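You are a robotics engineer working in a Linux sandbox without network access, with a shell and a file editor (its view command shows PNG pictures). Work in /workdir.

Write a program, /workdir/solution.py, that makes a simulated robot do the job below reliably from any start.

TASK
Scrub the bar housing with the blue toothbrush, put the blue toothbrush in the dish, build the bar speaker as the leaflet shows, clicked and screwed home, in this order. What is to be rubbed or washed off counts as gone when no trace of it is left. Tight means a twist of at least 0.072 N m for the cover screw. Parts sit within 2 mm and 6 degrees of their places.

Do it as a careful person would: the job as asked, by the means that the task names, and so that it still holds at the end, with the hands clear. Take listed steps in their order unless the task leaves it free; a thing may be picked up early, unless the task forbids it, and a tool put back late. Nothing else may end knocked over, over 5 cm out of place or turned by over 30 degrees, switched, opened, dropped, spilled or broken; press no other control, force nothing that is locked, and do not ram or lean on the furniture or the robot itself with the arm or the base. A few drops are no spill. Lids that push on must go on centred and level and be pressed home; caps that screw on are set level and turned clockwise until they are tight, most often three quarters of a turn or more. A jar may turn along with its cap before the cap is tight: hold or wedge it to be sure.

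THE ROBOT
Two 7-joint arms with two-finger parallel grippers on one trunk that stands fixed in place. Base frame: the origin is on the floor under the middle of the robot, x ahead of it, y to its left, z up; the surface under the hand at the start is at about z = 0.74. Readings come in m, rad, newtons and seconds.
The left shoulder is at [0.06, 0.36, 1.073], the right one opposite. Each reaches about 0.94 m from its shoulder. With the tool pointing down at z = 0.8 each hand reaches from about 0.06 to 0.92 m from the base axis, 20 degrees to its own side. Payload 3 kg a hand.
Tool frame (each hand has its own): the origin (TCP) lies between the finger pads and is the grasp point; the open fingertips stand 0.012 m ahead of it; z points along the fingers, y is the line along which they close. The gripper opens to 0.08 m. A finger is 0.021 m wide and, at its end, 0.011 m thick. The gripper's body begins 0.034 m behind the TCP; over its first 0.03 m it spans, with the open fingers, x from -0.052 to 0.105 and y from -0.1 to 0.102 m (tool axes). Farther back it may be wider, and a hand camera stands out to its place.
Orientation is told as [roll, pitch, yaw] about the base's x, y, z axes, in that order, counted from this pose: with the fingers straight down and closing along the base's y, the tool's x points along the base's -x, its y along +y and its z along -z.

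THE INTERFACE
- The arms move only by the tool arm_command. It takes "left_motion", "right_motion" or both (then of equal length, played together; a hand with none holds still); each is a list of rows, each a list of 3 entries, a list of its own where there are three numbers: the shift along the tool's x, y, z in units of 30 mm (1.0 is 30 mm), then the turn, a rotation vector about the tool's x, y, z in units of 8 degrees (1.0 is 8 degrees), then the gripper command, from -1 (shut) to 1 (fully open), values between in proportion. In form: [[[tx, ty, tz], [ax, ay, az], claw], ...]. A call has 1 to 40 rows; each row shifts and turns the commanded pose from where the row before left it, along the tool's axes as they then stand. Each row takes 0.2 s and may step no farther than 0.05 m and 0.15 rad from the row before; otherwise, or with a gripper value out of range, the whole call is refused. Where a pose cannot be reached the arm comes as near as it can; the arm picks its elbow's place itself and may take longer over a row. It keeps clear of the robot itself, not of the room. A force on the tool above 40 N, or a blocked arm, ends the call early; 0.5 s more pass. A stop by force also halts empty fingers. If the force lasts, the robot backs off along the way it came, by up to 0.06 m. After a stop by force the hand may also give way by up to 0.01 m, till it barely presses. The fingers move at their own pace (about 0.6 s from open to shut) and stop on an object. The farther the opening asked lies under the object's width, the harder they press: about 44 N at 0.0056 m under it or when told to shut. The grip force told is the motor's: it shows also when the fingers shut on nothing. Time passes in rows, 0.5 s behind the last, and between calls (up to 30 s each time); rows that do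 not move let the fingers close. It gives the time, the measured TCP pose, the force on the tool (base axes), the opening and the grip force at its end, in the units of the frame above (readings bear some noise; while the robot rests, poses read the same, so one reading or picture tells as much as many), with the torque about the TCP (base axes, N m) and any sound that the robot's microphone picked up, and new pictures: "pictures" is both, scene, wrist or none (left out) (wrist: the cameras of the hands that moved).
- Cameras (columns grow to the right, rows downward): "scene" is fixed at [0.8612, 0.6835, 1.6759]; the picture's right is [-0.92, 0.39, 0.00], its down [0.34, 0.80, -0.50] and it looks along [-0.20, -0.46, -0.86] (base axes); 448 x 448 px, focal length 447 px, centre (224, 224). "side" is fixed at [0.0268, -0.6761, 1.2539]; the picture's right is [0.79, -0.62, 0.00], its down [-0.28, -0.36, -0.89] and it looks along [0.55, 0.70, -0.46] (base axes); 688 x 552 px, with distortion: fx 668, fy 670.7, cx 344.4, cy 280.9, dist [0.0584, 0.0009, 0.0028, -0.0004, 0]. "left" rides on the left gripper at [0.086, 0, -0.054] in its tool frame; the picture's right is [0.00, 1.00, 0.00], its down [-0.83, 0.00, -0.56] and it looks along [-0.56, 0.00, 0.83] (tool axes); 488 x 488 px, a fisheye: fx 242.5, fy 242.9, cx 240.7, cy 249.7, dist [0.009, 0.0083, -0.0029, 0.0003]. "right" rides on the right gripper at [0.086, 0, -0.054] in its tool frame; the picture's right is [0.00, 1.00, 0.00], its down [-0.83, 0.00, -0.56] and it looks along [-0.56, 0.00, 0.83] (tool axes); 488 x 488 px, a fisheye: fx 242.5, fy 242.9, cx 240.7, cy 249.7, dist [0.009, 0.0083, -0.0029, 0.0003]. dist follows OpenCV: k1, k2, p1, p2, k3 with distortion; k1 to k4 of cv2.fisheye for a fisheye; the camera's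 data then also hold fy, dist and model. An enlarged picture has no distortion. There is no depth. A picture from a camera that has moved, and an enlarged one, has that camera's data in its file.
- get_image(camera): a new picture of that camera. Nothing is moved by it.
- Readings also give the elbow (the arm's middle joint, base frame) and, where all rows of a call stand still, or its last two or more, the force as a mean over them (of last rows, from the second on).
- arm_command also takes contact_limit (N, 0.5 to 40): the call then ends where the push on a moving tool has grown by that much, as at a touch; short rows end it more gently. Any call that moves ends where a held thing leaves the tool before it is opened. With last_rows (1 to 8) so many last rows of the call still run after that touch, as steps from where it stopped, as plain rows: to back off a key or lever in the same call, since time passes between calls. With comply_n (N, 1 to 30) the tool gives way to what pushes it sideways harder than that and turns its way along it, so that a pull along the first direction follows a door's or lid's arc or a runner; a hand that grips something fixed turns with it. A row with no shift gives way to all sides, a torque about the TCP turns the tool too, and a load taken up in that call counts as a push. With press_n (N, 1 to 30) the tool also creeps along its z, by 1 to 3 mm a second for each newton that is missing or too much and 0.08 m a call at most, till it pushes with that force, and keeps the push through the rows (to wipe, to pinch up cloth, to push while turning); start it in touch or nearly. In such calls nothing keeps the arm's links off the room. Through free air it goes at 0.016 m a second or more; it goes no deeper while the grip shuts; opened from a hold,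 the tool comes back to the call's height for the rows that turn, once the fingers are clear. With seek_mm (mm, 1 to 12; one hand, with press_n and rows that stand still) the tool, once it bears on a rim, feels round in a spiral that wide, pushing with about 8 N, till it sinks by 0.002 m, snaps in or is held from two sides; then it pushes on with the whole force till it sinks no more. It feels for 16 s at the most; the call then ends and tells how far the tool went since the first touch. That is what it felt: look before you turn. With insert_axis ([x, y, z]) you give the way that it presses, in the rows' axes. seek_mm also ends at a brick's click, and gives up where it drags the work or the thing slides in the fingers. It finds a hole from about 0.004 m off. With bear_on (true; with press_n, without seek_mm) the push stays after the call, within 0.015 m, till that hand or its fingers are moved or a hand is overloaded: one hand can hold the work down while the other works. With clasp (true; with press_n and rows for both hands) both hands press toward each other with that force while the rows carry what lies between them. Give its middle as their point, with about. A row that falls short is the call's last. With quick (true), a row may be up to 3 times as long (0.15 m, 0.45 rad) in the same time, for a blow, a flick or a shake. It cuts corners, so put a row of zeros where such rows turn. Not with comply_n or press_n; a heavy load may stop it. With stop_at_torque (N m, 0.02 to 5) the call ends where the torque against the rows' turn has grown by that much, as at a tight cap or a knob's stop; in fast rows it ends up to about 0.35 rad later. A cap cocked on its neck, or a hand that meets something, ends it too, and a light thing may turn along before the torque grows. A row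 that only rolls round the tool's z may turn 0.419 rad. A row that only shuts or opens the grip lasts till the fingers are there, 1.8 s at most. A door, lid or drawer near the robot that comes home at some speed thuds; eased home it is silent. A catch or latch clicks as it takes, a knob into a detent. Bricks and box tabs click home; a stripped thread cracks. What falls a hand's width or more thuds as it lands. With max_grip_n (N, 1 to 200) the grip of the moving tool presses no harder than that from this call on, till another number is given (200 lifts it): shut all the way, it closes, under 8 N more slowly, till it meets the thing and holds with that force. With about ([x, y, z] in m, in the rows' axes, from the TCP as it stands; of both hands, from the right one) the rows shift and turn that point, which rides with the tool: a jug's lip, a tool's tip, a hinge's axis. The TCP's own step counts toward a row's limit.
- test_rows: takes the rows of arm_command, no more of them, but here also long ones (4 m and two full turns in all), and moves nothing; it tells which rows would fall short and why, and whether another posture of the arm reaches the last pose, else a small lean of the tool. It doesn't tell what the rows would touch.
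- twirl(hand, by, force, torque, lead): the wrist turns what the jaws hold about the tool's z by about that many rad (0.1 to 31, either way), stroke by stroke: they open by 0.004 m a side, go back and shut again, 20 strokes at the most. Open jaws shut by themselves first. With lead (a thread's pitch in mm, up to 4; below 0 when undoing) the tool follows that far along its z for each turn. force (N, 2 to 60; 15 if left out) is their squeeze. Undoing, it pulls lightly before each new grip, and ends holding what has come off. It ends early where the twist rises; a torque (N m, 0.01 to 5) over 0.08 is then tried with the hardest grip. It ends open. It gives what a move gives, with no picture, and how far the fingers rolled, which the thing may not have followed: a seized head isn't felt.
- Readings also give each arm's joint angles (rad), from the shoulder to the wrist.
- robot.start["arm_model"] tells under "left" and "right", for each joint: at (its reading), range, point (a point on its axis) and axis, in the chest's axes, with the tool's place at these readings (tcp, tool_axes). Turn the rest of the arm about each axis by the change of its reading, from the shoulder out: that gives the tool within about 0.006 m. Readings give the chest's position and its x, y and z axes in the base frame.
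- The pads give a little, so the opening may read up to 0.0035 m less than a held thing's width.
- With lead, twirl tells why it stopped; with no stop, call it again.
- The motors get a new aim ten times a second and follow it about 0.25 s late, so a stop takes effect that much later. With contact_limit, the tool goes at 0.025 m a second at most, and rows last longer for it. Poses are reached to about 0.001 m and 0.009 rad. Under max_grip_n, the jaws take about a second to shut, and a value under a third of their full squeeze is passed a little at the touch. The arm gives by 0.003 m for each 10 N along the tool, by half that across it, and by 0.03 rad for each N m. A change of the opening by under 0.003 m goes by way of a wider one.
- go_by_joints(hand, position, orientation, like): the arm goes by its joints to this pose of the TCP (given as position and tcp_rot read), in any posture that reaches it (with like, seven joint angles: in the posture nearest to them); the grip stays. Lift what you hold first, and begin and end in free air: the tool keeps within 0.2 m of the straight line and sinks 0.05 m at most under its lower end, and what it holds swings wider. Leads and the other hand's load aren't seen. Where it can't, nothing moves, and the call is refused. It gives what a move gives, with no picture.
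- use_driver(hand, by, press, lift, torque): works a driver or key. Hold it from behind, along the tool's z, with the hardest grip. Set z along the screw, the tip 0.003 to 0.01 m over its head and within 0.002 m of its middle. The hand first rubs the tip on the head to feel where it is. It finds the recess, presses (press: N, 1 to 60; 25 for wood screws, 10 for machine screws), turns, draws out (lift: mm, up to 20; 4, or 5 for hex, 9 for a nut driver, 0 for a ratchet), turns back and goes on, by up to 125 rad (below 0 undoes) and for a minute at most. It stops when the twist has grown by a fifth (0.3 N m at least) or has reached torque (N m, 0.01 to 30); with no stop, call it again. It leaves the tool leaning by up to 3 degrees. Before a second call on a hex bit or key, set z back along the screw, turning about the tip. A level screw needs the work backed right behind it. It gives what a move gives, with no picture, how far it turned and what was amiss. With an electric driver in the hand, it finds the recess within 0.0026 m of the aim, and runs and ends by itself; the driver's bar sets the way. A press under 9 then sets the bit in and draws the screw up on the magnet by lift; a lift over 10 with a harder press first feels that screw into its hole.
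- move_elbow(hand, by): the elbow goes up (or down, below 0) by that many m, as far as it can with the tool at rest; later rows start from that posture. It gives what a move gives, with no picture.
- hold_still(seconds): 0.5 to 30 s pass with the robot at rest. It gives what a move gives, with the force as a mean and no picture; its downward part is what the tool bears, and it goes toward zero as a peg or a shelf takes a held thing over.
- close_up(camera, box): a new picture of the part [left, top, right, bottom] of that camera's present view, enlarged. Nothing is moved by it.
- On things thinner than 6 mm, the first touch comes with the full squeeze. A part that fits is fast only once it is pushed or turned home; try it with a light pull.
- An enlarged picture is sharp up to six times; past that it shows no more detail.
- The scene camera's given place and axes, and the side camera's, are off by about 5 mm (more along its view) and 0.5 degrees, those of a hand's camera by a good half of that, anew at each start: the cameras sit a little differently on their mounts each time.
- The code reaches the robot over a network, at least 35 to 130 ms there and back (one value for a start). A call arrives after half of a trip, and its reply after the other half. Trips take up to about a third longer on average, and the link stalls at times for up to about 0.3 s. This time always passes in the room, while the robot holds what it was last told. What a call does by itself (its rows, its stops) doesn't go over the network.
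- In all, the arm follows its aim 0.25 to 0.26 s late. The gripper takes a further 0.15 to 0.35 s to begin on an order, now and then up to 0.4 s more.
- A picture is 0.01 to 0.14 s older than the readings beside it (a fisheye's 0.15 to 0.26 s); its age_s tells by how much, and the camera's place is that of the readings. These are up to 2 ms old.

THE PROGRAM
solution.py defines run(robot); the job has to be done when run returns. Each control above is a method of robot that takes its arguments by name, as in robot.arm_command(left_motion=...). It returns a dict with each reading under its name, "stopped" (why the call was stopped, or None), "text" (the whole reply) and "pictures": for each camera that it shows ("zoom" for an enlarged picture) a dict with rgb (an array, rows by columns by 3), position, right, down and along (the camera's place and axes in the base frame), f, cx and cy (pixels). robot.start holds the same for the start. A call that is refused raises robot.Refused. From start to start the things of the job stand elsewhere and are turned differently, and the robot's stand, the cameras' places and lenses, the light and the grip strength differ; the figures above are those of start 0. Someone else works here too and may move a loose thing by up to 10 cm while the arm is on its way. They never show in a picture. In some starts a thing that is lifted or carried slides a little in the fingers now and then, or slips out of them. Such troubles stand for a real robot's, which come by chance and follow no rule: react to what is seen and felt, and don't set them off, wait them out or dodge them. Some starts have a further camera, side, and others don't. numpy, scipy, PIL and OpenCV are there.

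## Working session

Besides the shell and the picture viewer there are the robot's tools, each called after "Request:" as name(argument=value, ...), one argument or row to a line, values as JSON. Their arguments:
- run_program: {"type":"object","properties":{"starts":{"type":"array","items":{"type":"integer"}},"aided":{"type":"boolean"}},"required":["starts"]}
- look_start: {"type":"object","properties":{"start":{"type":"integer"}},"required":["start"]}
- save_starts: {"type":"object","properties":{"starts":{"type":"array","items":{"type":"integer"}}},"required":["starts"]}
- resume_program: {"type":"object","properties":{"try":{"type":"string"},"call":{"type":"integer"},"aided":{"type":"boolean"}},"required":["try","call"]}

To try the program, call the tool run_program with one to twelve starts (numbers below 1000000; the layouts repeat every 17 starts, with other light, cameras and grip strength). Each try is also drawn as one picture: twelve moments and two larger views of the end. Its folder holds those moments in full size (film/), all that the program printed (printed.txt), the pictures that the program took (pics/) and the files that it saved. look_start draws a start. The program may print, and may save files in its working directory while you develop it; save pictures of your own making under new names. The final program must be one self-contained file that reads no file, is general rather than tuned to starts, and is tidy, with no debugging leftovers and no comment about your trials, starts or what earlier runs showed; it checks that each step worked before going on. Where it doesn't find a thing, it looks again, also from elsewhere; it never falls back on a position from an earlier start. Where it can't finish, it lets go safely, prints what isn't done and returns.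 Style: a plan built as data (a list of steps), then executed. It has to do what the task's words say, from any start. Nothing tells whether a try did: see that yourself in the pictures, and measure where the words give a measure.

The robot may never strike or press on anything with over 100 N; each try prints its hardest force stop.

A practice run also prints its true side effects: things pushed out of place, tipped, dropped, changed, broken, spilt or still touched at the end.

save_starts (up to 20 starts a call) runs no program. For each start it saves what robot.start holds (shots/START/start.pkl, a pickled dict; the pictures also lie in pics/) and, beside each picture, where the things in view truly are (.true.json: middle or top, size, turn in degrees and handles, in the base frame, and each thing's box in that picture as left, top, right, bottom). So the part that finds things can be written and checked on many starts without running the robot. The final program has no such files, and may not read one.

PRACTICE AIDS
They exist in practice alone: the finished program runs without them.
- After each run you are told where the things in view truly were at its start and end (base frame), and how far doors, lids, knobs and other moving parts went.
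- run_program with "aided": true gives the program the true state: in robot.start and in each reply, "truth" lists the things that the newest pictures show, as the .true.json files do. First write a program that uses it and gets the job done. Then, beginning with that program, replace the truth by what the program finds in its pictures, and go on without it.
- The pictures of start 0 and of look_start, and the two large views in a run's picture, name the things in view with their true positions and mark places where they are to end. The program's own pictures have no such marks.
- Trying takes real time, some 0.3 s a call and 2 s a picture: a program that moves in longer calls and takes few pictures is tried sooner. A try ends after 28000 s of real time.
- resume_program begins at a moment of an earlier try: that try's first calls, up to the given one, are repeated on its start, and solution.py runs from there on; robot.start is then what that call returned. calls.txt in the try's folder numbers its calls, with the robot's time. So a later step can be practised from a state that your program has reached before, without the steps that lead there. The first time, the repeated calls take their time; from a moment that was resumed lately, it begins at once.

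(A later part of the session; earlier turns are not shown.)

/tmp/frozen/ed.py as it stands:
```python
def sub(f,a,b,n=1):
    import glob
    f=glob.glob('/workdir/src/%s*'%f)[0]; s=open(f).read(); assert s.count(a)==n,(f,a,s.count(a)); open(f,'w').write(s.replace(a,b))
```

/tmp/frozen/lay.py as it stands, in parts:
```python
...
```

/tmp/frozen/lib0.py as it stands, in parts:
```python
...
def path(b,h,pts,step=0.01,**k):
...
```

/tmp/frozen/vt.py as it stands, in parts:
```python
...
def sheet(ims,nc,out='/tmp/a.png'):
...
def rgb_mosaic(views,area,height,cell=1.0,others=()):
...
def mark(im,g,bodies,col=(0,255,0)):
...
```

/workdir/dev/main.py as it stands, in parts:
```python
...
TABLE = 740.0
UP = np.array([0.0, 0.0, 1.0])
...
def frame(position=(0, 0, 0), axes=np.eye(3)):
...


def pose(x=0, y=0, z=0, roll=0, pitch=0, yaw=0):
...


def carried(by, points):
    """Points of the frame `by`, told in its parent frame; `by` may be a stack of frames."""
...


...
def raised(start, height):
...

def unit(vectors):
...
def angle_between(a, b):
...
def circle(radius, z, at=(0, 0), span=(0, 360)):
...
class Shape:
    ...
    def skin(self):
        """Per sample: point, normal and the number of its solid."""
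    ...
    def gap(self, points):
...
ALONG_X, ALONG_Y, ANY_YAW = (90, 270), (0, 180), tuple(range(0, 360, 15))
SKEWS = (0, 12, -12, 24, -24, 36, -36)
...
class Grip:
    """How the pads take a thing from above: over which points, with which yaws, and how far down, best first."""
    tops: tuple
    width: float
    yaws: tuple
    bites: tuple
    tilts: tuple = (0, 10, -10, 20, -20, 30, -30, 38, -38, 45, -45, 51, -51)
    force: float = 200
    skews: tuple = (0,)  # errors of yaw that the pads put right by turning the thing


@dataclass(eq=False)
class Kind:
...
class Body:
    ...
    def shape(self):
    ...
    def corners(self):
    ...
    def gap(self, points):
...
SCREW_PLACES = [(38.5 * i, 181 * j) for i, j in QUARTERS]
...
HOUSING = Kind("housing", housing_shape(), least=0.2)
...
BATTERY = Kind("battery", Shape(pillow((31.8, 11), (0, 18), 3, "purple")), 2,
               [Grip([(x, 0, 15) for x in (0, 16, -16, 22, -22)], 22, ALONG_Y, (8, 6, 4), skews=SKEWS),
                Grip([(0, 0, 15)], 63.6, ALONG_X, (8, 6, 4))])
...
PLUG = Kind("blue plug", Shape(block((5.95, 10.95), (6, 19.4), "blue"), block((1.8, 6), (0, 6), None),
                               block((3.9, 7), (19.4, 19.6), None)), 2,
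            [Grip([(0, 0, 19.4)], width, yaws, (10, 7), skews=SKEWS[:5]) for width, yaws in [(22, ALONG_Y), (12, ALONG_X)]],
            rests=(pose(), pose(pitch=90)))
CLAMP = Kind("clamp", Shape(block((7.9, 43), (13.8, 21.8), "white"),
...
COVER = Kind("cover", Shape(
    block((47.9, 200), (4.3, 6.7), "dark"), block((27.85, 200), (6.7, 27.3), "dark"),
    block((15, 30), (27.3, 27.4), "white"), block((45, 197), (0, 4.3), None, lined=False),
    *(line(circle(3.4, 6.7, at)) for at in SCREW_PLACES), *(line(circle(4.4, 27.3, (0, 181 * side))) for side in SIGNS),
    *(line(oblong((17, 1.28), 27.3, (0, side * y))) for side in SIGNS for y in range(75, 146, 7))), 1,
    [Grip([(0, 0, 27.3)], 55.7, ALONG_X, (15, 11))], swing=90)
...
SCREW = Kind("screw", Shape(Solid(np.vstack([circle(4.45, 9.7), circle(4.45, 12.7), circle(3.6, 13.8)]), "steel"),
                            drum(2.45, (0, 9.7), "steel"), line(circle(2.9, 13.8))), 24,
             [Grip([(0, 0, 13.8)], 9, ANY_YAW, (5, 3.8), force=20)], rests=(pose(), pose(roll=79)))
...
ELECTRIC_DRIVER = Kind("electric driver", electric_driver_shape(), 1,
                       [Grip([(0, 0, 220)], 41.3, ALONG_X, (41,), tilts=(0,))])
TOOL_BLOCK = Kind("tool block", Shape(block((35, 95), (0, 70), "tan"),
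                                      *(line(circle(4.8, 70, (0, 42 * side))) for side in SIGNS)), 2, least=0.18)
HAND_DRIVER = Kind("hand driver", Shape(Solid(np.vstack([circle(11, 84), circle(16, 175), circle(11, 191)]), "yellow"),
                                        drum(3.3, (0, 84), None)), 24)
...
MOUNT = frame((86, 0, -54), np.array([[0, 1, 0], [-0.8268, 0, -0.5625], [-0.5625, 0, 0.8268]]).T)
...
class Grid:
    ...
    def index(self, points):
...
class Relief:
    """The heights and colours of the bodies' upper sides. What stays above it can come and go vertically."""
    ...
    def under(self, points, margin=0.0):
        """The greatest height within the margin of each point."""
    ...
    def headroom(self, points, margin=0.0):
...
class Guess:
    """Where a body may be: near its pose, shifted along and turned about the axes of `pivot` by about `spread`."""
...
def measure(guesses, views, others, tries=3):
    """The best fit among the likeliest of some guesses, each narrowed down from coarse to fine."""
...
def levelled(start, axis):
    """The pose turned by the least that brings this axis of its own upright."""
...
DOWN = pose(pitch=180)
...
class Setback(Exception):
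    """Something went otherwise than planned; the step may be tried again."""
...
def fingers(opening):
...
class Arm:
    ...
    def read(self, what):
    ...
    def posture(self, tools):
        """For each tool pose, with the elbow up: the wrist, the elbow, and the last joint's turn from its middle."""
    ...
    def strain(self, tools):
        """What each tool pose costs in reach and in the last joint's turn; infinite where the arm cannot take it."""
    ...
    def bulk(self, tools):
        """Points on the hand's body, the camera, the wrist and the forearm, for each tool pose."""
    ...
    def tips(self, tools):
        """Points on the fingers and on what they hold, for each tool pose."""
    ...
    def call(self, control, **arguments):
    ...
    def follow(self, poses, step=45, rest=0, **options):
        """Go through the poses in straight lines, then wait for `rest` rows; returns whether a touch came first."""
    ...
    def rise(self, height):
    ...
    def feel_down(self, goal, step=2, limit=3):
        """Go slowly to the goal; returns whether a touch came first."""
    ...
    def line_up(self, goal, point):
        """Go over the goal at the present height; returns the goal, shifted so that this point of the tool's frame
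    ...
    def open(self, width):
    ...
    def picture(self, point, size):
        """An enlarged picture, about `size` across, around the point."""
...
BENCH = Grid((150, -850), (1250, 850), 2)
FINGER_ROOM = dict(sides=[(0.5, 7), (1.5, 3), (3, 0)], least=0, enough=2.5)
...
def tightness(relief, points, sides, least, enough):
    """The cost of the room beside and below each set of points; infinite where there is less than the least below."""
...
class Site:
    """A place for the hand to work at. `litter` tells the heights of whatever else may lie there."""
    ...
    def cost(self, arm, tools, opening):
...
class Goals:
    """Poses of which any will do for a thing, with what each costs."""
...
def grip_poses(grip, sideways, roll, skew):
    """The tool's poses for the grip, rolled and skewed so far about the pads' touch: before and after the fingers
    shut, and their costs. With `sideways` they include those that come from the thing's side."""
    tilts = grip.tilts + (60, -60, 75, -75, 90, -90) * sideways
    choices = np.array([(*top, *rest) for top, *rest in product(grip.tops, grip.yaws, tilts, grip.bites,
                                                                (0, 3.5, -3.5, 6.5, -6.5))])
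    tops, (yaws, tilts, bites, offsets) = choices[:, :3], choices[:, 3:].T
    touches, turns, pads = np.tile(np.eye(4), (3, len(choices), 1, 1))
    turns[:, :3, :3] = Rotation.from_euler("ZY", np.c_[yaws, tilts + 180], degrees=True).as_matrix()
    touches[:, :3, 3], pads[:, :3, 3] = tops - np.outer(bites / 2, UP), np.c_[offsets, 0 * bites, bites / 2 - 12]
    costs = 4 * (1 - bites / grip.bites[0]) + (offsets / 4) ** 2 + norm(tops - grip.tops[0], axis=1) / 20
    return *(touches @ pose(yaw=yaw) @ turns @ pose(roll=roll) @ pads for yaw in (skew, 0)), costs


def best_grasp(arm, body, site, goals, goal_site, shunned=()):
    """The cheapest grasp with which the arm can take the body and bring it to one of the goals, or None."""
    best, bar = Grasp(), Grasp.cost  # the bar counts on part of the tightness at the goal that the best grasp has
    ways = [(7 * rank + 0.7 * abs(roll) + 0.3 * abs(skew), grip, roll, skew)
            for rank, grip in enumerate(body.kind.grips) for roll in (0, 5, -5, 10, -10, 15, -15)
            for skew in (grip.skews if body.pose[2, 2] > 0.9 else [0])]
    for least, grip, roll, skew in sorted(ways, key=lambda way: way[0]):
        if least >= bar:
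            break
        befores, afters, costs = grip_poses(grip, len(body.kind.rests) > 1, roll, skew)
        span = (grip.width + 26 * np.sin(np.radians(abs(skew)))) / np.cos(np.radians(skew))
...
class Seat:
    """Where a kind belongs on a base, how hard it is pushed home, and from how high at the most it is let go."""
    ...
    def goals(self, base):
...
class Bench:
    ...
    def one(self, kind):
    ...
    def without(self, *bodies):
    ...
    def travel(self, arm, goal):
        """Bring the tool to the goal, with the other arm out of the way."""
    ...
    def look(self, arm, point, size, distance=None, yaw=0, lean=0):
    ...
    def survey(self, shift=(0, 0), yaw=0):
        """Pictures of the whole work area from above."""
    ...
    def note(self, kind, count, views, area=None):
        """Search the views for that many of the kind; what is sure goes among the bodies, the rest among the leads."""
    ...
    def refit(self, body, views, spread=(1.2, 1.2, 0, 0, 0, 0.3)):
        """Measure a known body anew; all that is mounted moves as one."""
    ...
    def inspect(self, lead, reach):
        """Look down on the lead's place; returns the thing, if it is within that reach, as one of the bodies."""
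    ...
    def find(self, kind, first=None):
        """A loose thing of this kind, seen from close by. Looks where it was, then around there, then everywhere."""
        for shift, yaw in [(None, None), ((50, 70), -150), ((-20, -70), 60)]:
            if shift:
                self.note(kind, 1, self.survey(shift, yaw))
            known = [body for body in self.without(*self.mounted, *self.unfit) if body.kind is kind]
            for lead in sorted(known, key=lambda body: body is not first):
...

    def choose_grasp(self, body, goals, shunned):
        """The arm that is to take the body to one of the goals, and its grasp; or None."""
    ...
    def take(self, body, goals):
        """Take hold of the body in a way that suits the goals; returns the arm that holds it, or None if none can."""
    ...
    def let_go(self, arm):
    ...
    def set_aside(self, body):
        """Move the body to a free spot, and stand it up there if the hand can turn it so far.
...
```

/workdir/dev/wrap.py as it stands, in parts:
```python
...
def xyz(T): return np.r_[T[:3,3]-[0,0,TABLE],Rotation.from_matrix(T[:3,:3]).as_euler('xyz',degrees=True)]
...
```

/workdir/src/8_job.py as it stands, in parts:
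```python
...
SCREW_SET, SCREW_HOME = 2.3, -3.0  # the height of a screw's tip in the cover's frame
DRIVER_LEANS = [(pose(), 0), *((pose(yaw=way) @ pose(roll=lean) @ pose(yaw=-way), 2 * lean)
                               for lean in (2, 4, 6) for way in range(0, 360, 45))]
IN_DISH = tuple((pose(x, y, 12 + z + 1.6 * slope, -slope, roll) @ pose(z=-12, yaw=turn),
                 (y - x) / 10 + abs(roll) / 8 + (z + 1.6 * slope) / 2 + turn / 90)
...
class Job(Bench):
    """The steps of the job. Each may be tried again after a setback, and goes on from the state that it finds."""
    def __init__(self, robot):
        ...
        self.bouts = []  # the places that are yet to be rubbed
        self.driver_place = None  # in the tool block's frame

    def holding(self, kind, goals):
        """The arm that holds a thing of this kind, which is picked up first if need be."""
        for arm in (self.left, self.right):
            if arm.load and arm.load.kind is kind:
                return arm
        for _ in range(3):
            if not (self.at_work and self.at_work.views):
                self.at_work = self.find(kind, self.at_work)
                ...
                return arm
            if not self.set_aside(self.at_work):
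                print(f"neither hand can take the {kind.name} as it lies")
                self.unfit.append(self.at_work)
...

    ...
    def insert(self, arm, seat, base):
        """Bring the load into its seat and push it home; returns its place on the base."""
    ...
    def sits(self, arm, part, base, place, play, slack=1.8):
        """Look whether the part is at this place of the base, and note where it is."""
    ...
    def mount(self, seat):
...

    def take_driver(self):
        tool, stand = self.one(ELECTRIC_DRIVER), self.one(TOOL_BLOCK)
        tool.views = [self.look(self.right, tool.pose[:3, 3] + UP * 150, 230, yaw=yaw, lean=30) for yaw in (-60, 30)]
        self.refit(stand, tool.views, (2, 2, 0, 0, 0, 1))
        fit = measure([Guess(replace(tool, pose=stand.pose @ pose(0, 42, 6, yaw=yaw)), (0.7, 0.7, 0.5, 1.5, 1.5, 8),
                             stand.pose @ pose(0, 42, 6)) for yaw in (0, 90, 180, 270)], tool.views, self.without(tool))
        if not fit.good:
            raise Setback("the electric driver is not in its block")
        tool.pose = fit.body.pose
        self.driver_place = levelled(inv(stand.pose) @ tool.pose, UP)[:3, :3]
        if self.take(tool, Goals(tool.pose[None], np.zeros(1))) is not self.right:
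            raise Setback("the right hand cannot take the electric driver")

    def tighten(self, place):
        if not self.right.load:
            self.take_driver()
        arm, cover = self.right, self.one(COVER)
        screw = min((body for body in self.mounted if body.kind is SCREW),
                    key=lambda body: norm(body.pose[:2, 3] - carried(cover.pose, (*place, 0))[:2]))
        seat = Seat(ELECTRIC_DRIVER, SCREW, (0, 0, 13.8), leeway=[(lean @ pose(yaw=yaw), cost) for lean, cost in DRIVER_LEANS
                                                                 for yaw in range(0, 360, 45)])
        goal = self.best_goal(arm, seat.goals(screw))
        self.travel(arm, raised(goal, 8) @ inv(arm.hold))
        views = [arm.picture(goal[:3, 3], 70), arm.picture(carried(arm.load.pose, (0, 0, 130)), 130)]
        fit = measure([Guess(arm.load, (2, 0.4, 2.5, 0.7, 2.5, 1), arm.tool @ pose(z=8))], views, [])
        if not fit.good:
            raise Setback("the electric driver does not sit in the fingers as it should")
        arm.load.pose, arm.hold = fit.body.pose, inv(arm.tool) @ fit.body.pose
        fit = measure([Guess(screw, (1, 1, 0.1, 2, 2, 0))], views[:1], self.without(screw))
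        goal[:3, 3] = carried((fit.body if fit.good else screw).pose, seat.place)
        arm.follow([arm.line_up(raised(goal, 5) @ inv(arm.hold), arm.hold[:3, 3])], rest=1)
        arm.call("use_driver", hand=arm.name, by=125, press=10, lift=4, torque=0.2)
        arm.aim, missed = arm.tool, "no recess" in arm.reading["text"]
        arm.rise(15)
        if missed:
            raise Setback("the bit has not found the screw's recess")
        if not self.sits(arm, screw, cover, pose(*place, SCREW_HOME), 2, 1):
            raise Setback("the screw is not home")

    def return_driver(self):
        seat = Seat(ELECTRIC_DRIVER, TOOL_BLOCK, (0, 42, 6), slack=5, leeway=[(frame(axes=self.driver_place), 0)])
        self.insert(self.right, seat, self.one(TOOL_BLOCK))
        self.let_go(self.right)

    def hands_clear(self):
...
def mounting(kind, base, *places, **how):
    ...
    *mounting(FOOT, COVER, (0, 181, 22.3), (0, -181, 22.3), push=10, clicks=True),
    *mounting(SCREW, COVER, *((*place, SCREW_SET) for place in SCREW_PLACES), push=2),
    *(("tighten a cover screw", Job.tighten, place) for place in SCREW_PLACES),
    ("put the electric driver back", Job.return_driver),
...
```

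```bash
cd /workdir; grep -n "field" src/*.py; grep -h " use " runs/050_start*/log.txt | cut -c1-330
```

```text
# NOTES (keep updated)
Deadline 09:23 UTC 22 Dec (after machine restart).
src/1_geometry.py:9:from dataclasses import dataclass, field, replace
 830 1745 2622    . use r 0 [ 473.2 -110.9  229.9] [ -0.7   0.1 104.9] F [ 0.2 -0.1 -4.8] o42.1 q4,-4,28  turned: 0.0 stopped: the bit climbs out: the screw is home, or wants a harder push
 844 1793 2720    . use r 0 [475.2 249.3 231. ] [ -0.8   0.7 164.9] F [-0.9  0.1 -2.8] o41.7 q32,44,35  stopped: the force on the tool passed its limit at 40 N (the readings are from after the stop); the commanded pose is now the measured one turned: 0.0
 858 1844 2814    . use r 0 [ 548.6 -112.   230.8] [ -1.    0.6 119.4] F [-0.1 -0.1 -3.5] o41.7 q3,7,24  turned: 0.0 stopped: the bit climbs out: the screw is home, or wants a harder push
 872 1890 2892    . use r 0 [552.8 248.5 231.1] [ -0.6   0.7 164.3] F [ 0.5 -0.1 -2.3] o41.8 q35,56,31  stopped: the force on the tool passed its limit at 40 N (the readings are from after the stop); the commanded pose is now the measured one turned: 0.0
2649 6318 9087    . use r 0 [ 481.7 -108.8  227.2] [ 2.3  0.8 90.6] F [-0.3  0.3 -3.6] o41.9 q16,-0,15  stopped: the force on the tool passed its limit at 40 N (the readings are from after the stop); the commanded pose is now the measured one turned: 0.0
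2663 6408 9358    . use r 0 [480.5 252.4 237.3] [  1.2   0.1 164.9] F [ 0.2 -0.7 -2.5] o41.9 q38,45,27  turned: 0.0 stopped: the bit has found no recess
2683 6519 9708    . use r 0 [489.3 263.2 226.4] [  -0.3   -1.5 -135.7] F [ 0.1 -0.3 -3. ] o41.9 q36,51,33  turned: 0.0 stopped: the bit has found no recess
2703 6633 10035    . use r 0 [476.8 255.7 226.4] [-1.4  2.6  0. ] F [ 0.6  0.3 -3.3] o41.9 q54,44,2  turned: 0.0 stopped: the bit has found no recess
2723 6761 10416    . use r 0 [475.6 268.1 226.1] [   4.1   -0.4 -135.3] F [ 0.7  1.1 -3. ] o41.9 q39,49,29  turned: 0.0 stopped: the bit has found no recess
2743 6870 10813    . use r 0 [470.7 244.1 226.3] [ -3.    4.4 180. ] F [-0.3  0.  -2.6] o41.9 q34,39,29  turned: 0.0 stopped: the bit has found no recess
2757 6967 11090    . use r 0 [ 553.6 -107.6  226.8] [  0.8   3.3 120.1] F [-0.4  0.  -3.2] o41.9 q14,9,15  turned: 0.0 stopped: the bit has found no recess
2777 7073 11407    . use r 0 [ 545.4 -106.1  226.4] [  1.6   0.3 -44.8] F [ 1.2 -0.6 -2.9] o41.9 q27,7,1  turned: 0.0 stopped: the bit has found no recess
2791 7149 11635    . use r 0 [480.2 252.9 226.6] [ 0.8  1.5 45.4] F [ 0.5  0.5 -3.8] o41.9 q48,43,10  stopped: the force on the tool passed its limit at 40 N (the readings are from after the stop); the commanded pose is now the measured one turned: 0.0
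2811 7255 11961    . use r 0 [554.3 255.8 226.6] [   0.2    0.4 -135.3] F [-0.8  0.3 -3.1] o41.9 q36,60,33  turned: 0.0 stopped: the bit has found no recess
2831 7371 12191    . use r 0 [556.  253.1 225.9] [  1.6   0.4 135.8] F [-0.1  0.3 -2.9] o41.9 q43,61,21  turned: 0.0 stopped: the bit has found no recess
2851 7431 12393    . use r 0 [553.5 252.  214.7] [   0.    -0.3 -134.5] F [-0.9 -0.3 -5.1] o41.9 q38,58,27  turned: 0.0 stopped: the bit climbs out: the screw is home, or wants a harder push
2871 7494 12558    . use r 0 [554.8 253.  225.7] [ 0.9 -1.2 45.2] F [-0.2  0.1 -5.3] o41.9 q50,53,2  turned: 0.0 stopped: the bit climbs out: the screw is home, or wants a harder push
 858 1720 2694    . use r 0 [ 371.5 -113.2  226.6] [ -1.1   0.5 134.9] F [ 0.   0.1 -4. ] o41.8 q29,-18,10  stopped: the force on the tool passed its limit at 40 N (the readings are from after the stop); the commanded pose is now the measured one turned: 0.0
 872 1811 2874    . use r 0 [377.  250.8 227. ] [ -0.7   2.5 119.9] F [-0.3 -0.4 -2.7] o41.8 q43,33,24  turned: 0.0 stopped: the bit has found no recess
 892 1912 3110    . use r 0 [378.7 250.9 227.2] [  -0.9    2.6 -135.2] F [-0.4  0.3 -4. ] o41.8 q27,37,44  turned: 0.0 stopped: the bit has found no recess
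 912 1983 3226    . use r 0 [372.2 249.9 227.4] [ 0.  -2.6  0.7] F [-0.9  1.1 -3.4] o41.7 q52,30,14  stopped: the force on the tool passed its limit at 40 N (the readings are from after the stop); the commanded pose is now the measured one turned: 0.0
 926 2081 3437    . use r 0 [ 458.8 -111.8  227.5] [  0.2  -1.2 165. ] F [ 0.6  0.5 -3.5] o42.0 q-6,-5,38  turned: 0.0 stopped: the bit has found no recess
 946 2188 3674    . use r 0 [444.1 248.9 227.9] [ 0.2 -2.2 15.1] F [-0.3  0.  -2.5] o42.0 q-80,-55,117  turned: 0.0 stopped: the bit has found no recess
 966 2248 3775    . use r 0 [447.9 253.4 227.2] [-1.2 -3.1  0.3] F [ 0.5  0.9 -3.3] o42.0 q-84,-52,123  stopped: the force on the tool passed its limit at 40 N (the readings are from after the stop); the commanded pose is now the measured one turned: 0.0
```

```bash
cd /workdir; cp -r src /tmp/src_ctx10
python3 - <<'P'
import sys; sys.path.insert(0,'dev')
from ed import sub
# turned grips
sub('2','''    skews: tuple = (0,)  # errors of yaw that the pads put right by turning the thing
''','''    skews: tuple = (0,)  # errors of yaw that the pads put right by turning the thing
    lying: np.ndarray = field(default_factory=pose)  # how the thing is turned for all this
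''')
sub('2','''            [Grip([(0, 0, 19.4)], width, yaws, (10, 7), skews=SKEWS[:5]) for width, yaws in [(22, ALONG_Y), (12, ALONG_X)]],
            rests=(pose(), pose(pitch=90)))''','''            [Grip([(0, 0, 19.4)], 22, ALONG_Y, (10, 7), skews=SKEWS[:5]),
             Grip([(0, 0, 19.4)], 12, ALONG_X, (10, 7), skews=SKEWS[:5]),
             Grip([(9.7, 0, 6)], 19.4, ALONG_X, (10, 8), skews=SKEWS[:5], lying=pose(pitch=90))],
            rests=(pose(), pose(pitch=90), pose(roll=90)))''')
sub('6','''    return *(touches @ pose(yaw=yaw) @ turns @ pose(roll=roll) @ pads for yaw in (skew, 0)), costs''',
'''    return *(inv(grip.lying) @ touches @ pose(yaw=yaw) @ turns @ pose(roll=roll) @ pads for yaw in (skew, 0)), costs''')
sub('6','''if body.pose[2, 2] > 0.9 else [0])]''','''if body.pose[2] @ grip.lying[2] > 0.9 else [0])]''')
# one survey for each try
sub('7','''        for shift, yaw in [(None, None), ((50, 70), -150), ((-20, -70), 60)]:
            if shift:
                self.note(kind, 1, self.survey(shift, yaw))
''','''        for everywhere in (False, True):
            if everywhere:
                self.note(kind, 1, self.survey((45, -self.veer / 2), -150))
''')
s=open('src/8_job.py').read()
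a=s.index('    def take_driver(self):'); b=s.index('    def return_driver(self):')
new='''    def take_driver(self):
        if self.right.load:
            return
        tool, stand = self.one(ELECTRIC_DRIVER), self.one(TOOL_BLOCK)
        tool.views = [self.look(self.right, tool.pose[:3, 3] + UP * 150, 230, yaw=yaw, lean=30) for yaw in (-60, 30)]
        self.refit(stand, tool.views, (2, 2, 0, 0, 0, 1))
        hole = stand.pose @ frame(DRIVER_HOLE)
        fit = measure([Guess(replace(tool, pose=hole @ pose(yaw=yaw)), (0.7, 0.7, 0.5, 1.5, 1.5, 8), hole)
                       for yaw in (0, 90, 180, 270)], tool.views, self.without(tool))
        if not fit.good:
            raise Setback("the electric driver is not in its block")
        tool.pose = fit.body.pose
        self.driver_axes = levelled(inv(stand.pose) @ tool.pose, UP)[:3, :3]
        if self.take(tool, Goals(tool.pose[None], np.zeros(1))) is not self.right:
            raise Setback("the right hand cannot take the electric driver")

    def driver_pose(self, site, *tips):
        """The easiest pose of the driver with its tip at the first point and room to go to the others; or None."""
        arm = self.right
        paths = np.array([frame(tip) @ DRIVER_TURNS @ inv(arm.hold) for tip in tips])
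        sight = carried(paths[0], np.linspace(arm.hold[:3, 3], MOUNT[:3, 3], 30)[1:])
        costs = 2 * angle_between(DRIVER_TURNS[:, :3, 2], UP) + 3 * (site.bench.headroom(sight, 4) < 0)
        costs += np.abs(arm.posture(paths[0])[2] - arm.posture(arm.tool)[2]) / 200 + arm.strain(paths).max(0)
        for tools in paths:
            if (free := np.isfinite(costs)).any():
                costs[free] += site.cost(arm, tools[free], arm.opening)
                costs[free] += tightness(site.close, arm.tips(tools[free]), **FINGER_ROOM)
        if np.isfinite(costs.min()):
            return frame(tips[0]) @ DRIVER_TURNS[costs.argmin()]

    def bring_bit(self, goal, height):
        """Hold the driver that high over this pose and measure how it sits; returns a close picture of the place."""
        arm = self.right
        self.travel(arm, raised(goal, height) @ inv(arm.hold))
        views = [arm.picture(goal[:3, 3], 70), arm.picture(carried(arm.load.pose, (0, 0, 130)), 130)]
        fit = measure([Guess(arm.load, (2, 0.4, 2.5, 0.7, 2.5, 1), arm.tool @ pose(z=8))], views, [])
        if not fit.good:
            raise Setback("the electric driver does not sit in the fingers as it should")
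        arm.load.pose, arm.hold = fit.body.pose, inv(arm.tool) @ fit.body.pose
        return views[0]

    def run_driver(self, goal, **how):
        """Work the driver from 5 mm over this pose."""
        arm = self.right
        arm.follow([arm.line_up(raised(goal, 5) @ inv(arm.hold), arm.hold[:3, 3])], rest=1)
        arm.call("use_driver", hand=arm.name, **how)
        arm.aim, missed = arm.tool, "no recess" in arm.reading["text"]
        arm.rise(15)
        if missed:
            raise Setback("the bit has not found the screw's recess")

    def over_screw(self, screw):
        """Bring the bit over a standing screw and measure both; returns the driver's pose on its head."""
        head = carried(screw.pose, SCREW_HEAD)
        goal = self.driver_pose(Site(self.without(screw, self.right.load), head, self.litter), head)
        if goal is None:
            raise Setback("the electric driver cannot get at the screw")
        fit = measure([Guess(screw, (1, 1, 0.1, 2, 2, 0))], [self.bring_bit(goal, 8)], self.without(screw))
        return frame(carried((fit.body if fit.good else screw).pose, SCREW_HEAD), goal[:3, :3])

    def tighten(self, place):
        cover = self.one(COVER)
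        screw = min((body for body in self.mounted if body.kind is SCREW),
                    key=lambda body: norm(body.middle - carried(cover.pose, (*place, 0))))
        if screw not in self.tight:
            self.take_driver()
            self.run_driver(self.over_screw(screw), by=125, press=10, lift=4, torque=0.2)
            if not self.sits(self.right, screw, cover, pose(*place, SCREW_HOME), 2, 1):
                raise Setback("the screw is not home")
            self.tight.append(screw)

    def draw_up(self, screw):
        """Take a standing screw onto the driver's magnet."""
        arm = self.right
        self.take_driver()
        screw.views = ()
        self.run_driver(self.over_screw(screw), by=1, press=4, lift=20)
        hanging = Body(SCREW, arm.load.pose @ pose(z=-ON_BIT))
        fit = measure([Guess(hanging, (1.5, 1.5, 1.5, 2, 2, 0))], [arm.picture(hanging.middle, 70)], [arm.load])
        if not fit.good:
            raise Setback("the screw has not come up on the bit")
        self.bodies, self.on_bit = self.without(screw), screw

    def drive_from_bit(self, place):
        """Bring the screw that hangs on the bit to its hole, and drive it in."""
        arm, cover = self.right, self.one(COVER)
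        tip = carried(cover.pose, (*place[:2], 6.7 + ON_BIT))
        goal = self.driver_pose(Site(self.without(arm.load), tip, self.litter), tip)
        if goal is None:
            raise Setback("the electric driver cannot get at the hole")
        self.travel(arm, raised(goal, 40) @ inv(arm.hold))
        self.refit(cover, [self.bring_bit(goal, 10)])
        goal[:3, 3] = carried(cover.pose, (*place[:2], 6.7 + ON_BIT))
        screw, self.on_bit = self.on_bit, None
        self.bodies.append(screw)
        self.run_driver(goal, by=125, press=10, lift=14, torque=0.2)
        if self.sits(arm, screw, cover, pose(*place[:2], SCREW_HOME), 2, 1):
            self.tight.append(screw)
        elif not self.sits(arm, screw, cover, frame(place), 3.5):
            raise Setback("the screw has not gone into its hole")
        self.mounted.append(screw)

    def set_screw(self, seat):
        """Stand a screw in its hole with the fingers; one that they cannot well get at, the driver's magnet brings."""
        if not (self.on_bit or self.unchecked or self.arm_with(SCREW)):
            self.return_driver()
            screw = self.at_work = self.find(SCREW, self.at_work)
            choice = self.choose_grasp(screw, seat.goals(self.one(COVER)), [])
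            if screw.pose[2, 2] > 0.95 and (not choice or choice[1].cost > TIGHT):
                self.draw_up(screw)
        if self.on_bit:
            self.drive_from_bit(seat.place)
        else:
            self.mount(seat)

    def ways_out(self, body):
        """The shifts by which the body can slide to a place with room for the right hand, the best first."""
        relief = Relief(self.without(body), BENCH)
        relief.heights = np.maximum(relief.heights, self.litter.heights)
        shifts = unit(circle(20, 0))[1:, None] * np.arange(10, 301, 10)[:, None]
        places = body.middle + shifts
        core = (carried(body.pose, body.shape.skin[0][::20]) - body.middle) * (0.7, 0.7, 1)
        free = relief.headroom(places[..., None, :] + core) > -1.5
        free &= ((places[..., :2] > self.area[0] + 20) & (places[..., :2] < self.area[1] - 20)).all(-1)
        shifts = shifts[:, 2::3][np.logical_and.accumulate(free, 1)[:, 2::3]]
        worths = []
        for shift in shifts:
            tools = frame(body.middle + shift + 10 * UP) @ HAND_TURNS
            room = np.minimum(relief.headroom(self.right.bulk(tools), 15), relief.headroom(carried(tools, fingers(45)), 3))
            worths.append(np.mean((room > 0) & np.isfinite(self.right.strain(tools))) - norm(shift) / 1000)
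        return shifts[np.argsort(worths)[::-1]]

    def shove(self, body):
        """Push the body a little way with the driver's bit; returns whether there was a way to."""
        arm, floor = self.right, body.corners[:, 2].min()
        site = Site(self.without(body, arm.load), body.middle, self.litter)
        for shift in self.ways_out(body)[:25]:
            way, stroke = unit(shift), min(norm(shift), 2 * body.shape.radius)
            behind = body.middle - way * np.arange(100)[:, None]
            start = np.r_[behind[np.argmax(body.gap(behind) > 7), :2], floor + 2.5]
            goal = self.driver_pose(site, *(start + way * length for length in np.linspace(0, stroke + 4, 3)))
            if goal is not None:
                self.bring_bit(goal, 25)
                arm.feel_down(arm.line_up(goal @ inv(arm.hold), arm.hold[:3, 3]), 4)
                arm.feel_down(frame(way * (stroke + 4)) @ arm.aim, 4, 4)
                arm.follow([frame(-4 * way) @ arm.aim, frame(30 * UP - 4 * way) @ arm.aim])
                body.pose = frame(way * stroke) @ body.pose
                return True
        return False

    def rake_out(self):
        """Shove the thing at work out of its corner until a hand can get at it; returns whether one can."""
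        self.take_driver()
        for _ in range(14):
            tool, body = self.right.load, self.at_work
            tool.pose = self.right.origin @ self.right.hold  # what counts is the room with the driver back in its block
            choice = self.choose_grasp(body, Goals(body.pose[None], np.zeros(1)), [])
            if (choice and choice[1].cost < 2 * TIGHT) or not self.shove(body):
                break
            self.at_work = self.inspect(body, 45) or self.find(body.kind)
        self.return_driver()
        return bool(choice)

'''
s=s[:a]+new+s[b:]
open('src/8_job.py','w').write(s)
sub('8','''        seat = Seat(ELECTRIC_DRIVER, TOOL_BLOCK, (0, 42, 6), slack=5, leeway=[(frame(axes=self.driver_place), 0)])
        self.insert(self.right, seat, self.one(TOOL_BLOCK))
        self.let_go(self.right)
''','''        if arm := self.arm_with(ELECTRIC_DRIVER):
            seat = Seat(ELECTRIC_DRIVER, TOOL_BLOCK, DRIVER_HOLE, slack=5, leeway=[(frame(axes=self.driver_axes), 0)])
            self.insert(arm, seat, self.one(TOOL_BLOCK))
            self.let_go(arm)
''')
sub('8','''        self.driver_place = None  # in the tool block's frame
''','''        self.driver_axes = None  # of the electric driver as it stood, in the tool block's frame
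        self.on_bit = None  # the screw that hangs on its magnet
        self.tight = []  # the screws that it has driven home
''')
sub('8','''    def holding(self, kind, goals):
        """The arm that holds a thing of this kind, which is picked up first if need be."""
        for arm in (self.left, self.right):
            if arm.load and arm.load.kind is kind:
                return arm
        for _ in range(3):
''','''    def arm_with(self, kind):
        return next((arm for arm in (self.left, self.right) if arm.load and arm.load.kind is kind), None)

    def holding(self, kind, goals):
        """The arm that holds a thing of this kind, which is picked up first if need be."""
        if arm := self.arm_with(kind):
            return arm
        self.return_driver()
        for _ in range(5):
''')
sub('8','''            if not self.set_aside(self.at_work):
''','''            if not (self.set_aside(self.at_work) or self.rake_out()):
''')
sub('8','''DRIVER_LEANS = [(pose(), 0), *((pose(yaw=way) @ pose(roll=lean) @ pose(yaw=-way), 2 * lean)
                               for lean in (2, 4, 6) for way in range(0, 360, 45))]
''','''SCREW_HEAD, ON_BIT = (0, 0, 13.8), 11.5  # and how far below the bit's tip a screw reaches
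TIGHT = 15  # the cost of a grasp with little room
EIGHTHS = range(0, 360, 45)
DRIVER_TURNS = np.array([pose(yaw=way) @ pose(roll=lean) @ pose(yaw=yaw - way) for lean in (0, 2, 4, 6, 9, 13, 18)
                         for way in EIGHTHS[:8 if lean else 1] for yaw in EIGHTHS])
HAND_TURNS = np.array([pose(pitch=-lean) @ pose(yaw=yaw) @ DOWN for lean in (0, 20) for yaw in EIGHTHS])
''')
sub('8','''    *mounting(SCREW, COVER, *((*place, SCREW_SET) for place in SCREW_PLACES), push=2),
''','''    *(("set a cover screw", Job.set_screw, Seat(SCREW, COVER, (*place, SCREW_SET), push=2)) for place in SCREW_PLACES),
''')
sub('2','''HAND_DRIVER = Kind(''','''DRIVER_HOLE = (0, 42, 6)  # where the electric driver's tip rests in the block
HAND_DRIVER = Kind(''')
P
bash dev/build.sh
cat > /tmp/r1.py <<'E'
import sys; sys.path.insert(0,'/workdir/dev')
import wrap; from wrap import *
def show(g): return 'none' if g is None else '%s open %.0f cost %.1f'%(xyz(raised(g.before@DOWN,TABLE)).round(0),g.opening,g.cost)
def load(s):
    job,truth=pickle.load(open(f'/tmp/lay/{s}.pkl','rb')); st=pickle.load(open(f'/workdir/shots/{s}/start.pkl','rb'))
    for a in (job.left,job.right): a.reading=st
    return job
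def hold(job):
    tool=job.one(ELECTRIC_DRIVER); arm,g=job.choose_grasp(tool,Goals(tool.pose[None],np.zeros(1)),[])
    arm.load,arm.hold=tool,inv(g.after); arm.reading=dict(arm.reading,right_opening=.042); return arm
if __name__=='__main__':
  for s,kind in [(3,BATTERY),(11,PLUG),(6,PLUG),(9,PLUG)]:
    job=load(s); H=job.one(HOUSING).pose[:3,3]; arm=hold(job); body=job.one(kind)
    for n in range(12):
        t=time.time(); c=job.choose_grasp(body,Goals(body.pose[None],np.zeros(1)),[]); t1=time.time()-t
        print(s,kind.name,body.middle-H,show(c and c[1]),'%.1fs'%t1,flush=True)
        if c and c[1].cost<30: break
        site=Site(job.without(body,arm.load),body.middle,job.litter); t=time.time(); ws=job.ways_out(body); t1=time.time()-t
        for k,shift in enumerate(ws[:25]):
            way, stroke = unit(shift), min(norm(shift), 2 * body.shape.radius)
            behind = body.middle - way * np.arange(100)[:, None]
            start = np.r_[behind[np.argmax(body.gap(behind) > 7), :2], body.corners[:,2].min() + 2.5]
            goal = job.driver_pose(site, *(start + way * length for length in np.linspace(0, stroke + 4, 3)))
            if goal is not None: break
        print('    shift',k,shift,goal is not None and xyz(goal)[3:],'%.1f %.1fs'%(t1,time.time()-t-t1))
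        if goal is None: break
        body.pose=frame(way*stroke)@body.pose
E
export OMP_NUM_THREADS=1; timeout 280 python3 /tmp/r1.py
```

```text
3 battery [ 316.  -383.6    9. ] none 11.2s
    shift 0 [ -61.6 -169.1    0. ] [  6.   0. -90.] 1.3 0.5s
3 battery [ 293.1 -446.4    9. ] [ -1.  -1.  19.   5. -10.  -0.] open 32 cost 13.7 2.0s
11 blue plug [ 272.4 -300.1    9.8] none 2.7s
    shift 0 [-10.3  28.2   0. ] [  6.   0. -90.] 0.9 0.5s
11 blue plug [ 262.1 -271.9    9.8] none 2.7s
    shift 1 [  5.2 -29.5   0. ] [-0. -6.  0.] 0.9 0.6s
11 blue plug [ 267.3 -301.5    9.8] none 2.6s
    shift 0 [10.3 28.2  0. ] [-0. -6.  0.] 0.7 0.3s
11 blue plug [ 277.6 -273.3    9.8] none 2.4s
    shift 0 [-10.3 -28.2   0. ] [  9.  -0. -90.] 1.2 0.3s
11 blue plug [ 267.3 -301.5    9.8] none 2.6s
    shift 0 [10.3 28.2  0. ] [-0. -6.  0.] 0.8 0.4s
11 blue plug [ 277.6 -273.3    9.8] none 2.4s
    shift 0 [-10.3 -28.2   0. ] [  9.  -0. -90.] 1.1 0.3s
11 blue plug [ 267.3 -301.5    9.8] none 2.5s
    shift 0 [10.3 28.2  0. ] [-0. -6.  0.] 0.7 0.4s
11 blue plug [ 277.6 -273.3    9.8] none 2.4s
    shift 0 [-10.3 -28.2   0. ] [  9.  -0. -90.] 1.0 0.3s
11 blue plug [ 267.3 -301.5    9.8] none 2.3s
    shift 0 [10.3 28.2  0. ] [-0. -6.  0.] 0.6 0.3s
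11 blue plug [ 277.6 -273.3    9.8] none 2.2s
    shift 0 [-10.3 -28.2   0. ] [  9.  -0. -90.] 1.0 0.3s
11 blue plug [ 267.3 -301.5    9.8] none 2.5s
    shift 0 [10.3 28.2  0. ] [-0. -6.  0.] 0.6 0.4s
11 blue plug [ 277.6 -273.3    9.8] none 2.3s
    shift 0 [-10.3 -28.2   0. ] [  9.  -0. -90.] 1.0 0.3s
6 blue plug [-81.7 -68.9   5.9] [ -8.   7.  10.  90.   0. -90.] open 29 cost 20.5 0.8s
9 blue plug [ 215.  -230.1    9.9] none 3.7s
    shift 9 [-28.2  10.3   0. ] [  0.  -6. -90.] 0.6 4.9s
9 blue plug [ 186.8 -219.9    9.9] [ 1.  0. 27.  0. 45.  0.] open 27 cost 28.8 4.2s
```

```bash
cd /workdir; cat > /tmp/r2.py <<'E'
exec(open('/tmp/r1.py').read().split("if __name__")[0])
import vt
ims=[]
for s in map(int,sys.argv[1:]):
    job=load(s); H=job.one(HOUSING).pose[:3,3]; print(s,H,job.area-H[:2])
    area=np.array([(-120,-640),(480,-100)])+H[:2]
    im,g=vt.rgb_mosaic(job.views,area,TABLE+3,1.0,[b for b in job.bodies if b.corners[:,2].max()>TABLE+50])
    lit=job.litter.under(g.places())>TABLE+1; im[lit]=(im[lit]*0.7+(0,0,70)).astype(np.uint8)
    relief=Relief([b for b in job.bodies if b.shape.radius>40],BENCH)
    for x in range(-100,460,30):
        for y in range(-620,-100,30):
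            p=np.r_[H[:2]+(x,y),TABLE+20]; tools=frame(p)@HAND_TURNS
            room = np.minimum(relief.headroom(job.right.bulk(tools), 15), relief.headroom(carried(tools, fingers(45)), 3))
            w=np.mean((room > 0) & np.isfinite(job.right.strain(tools))); r,c=g.index(p)
            if w>0: cv2.circle(im,(int(c),int(r)),int(1+5*w),(0,255,255),1)
    ims.append(vt.mark(im,g,job.bodies))
vt.sheet(ims,2)
E
OMP_NUM_THREADS=1 python3 /tmp/r2.py 11 14
```

```text
11 [615.  20. 740.] [[-114. -618.]
 [ 452.  545.]]
14 [565. -30. 740.] [[-108. -618.]
 [ 452.  542.]]
```

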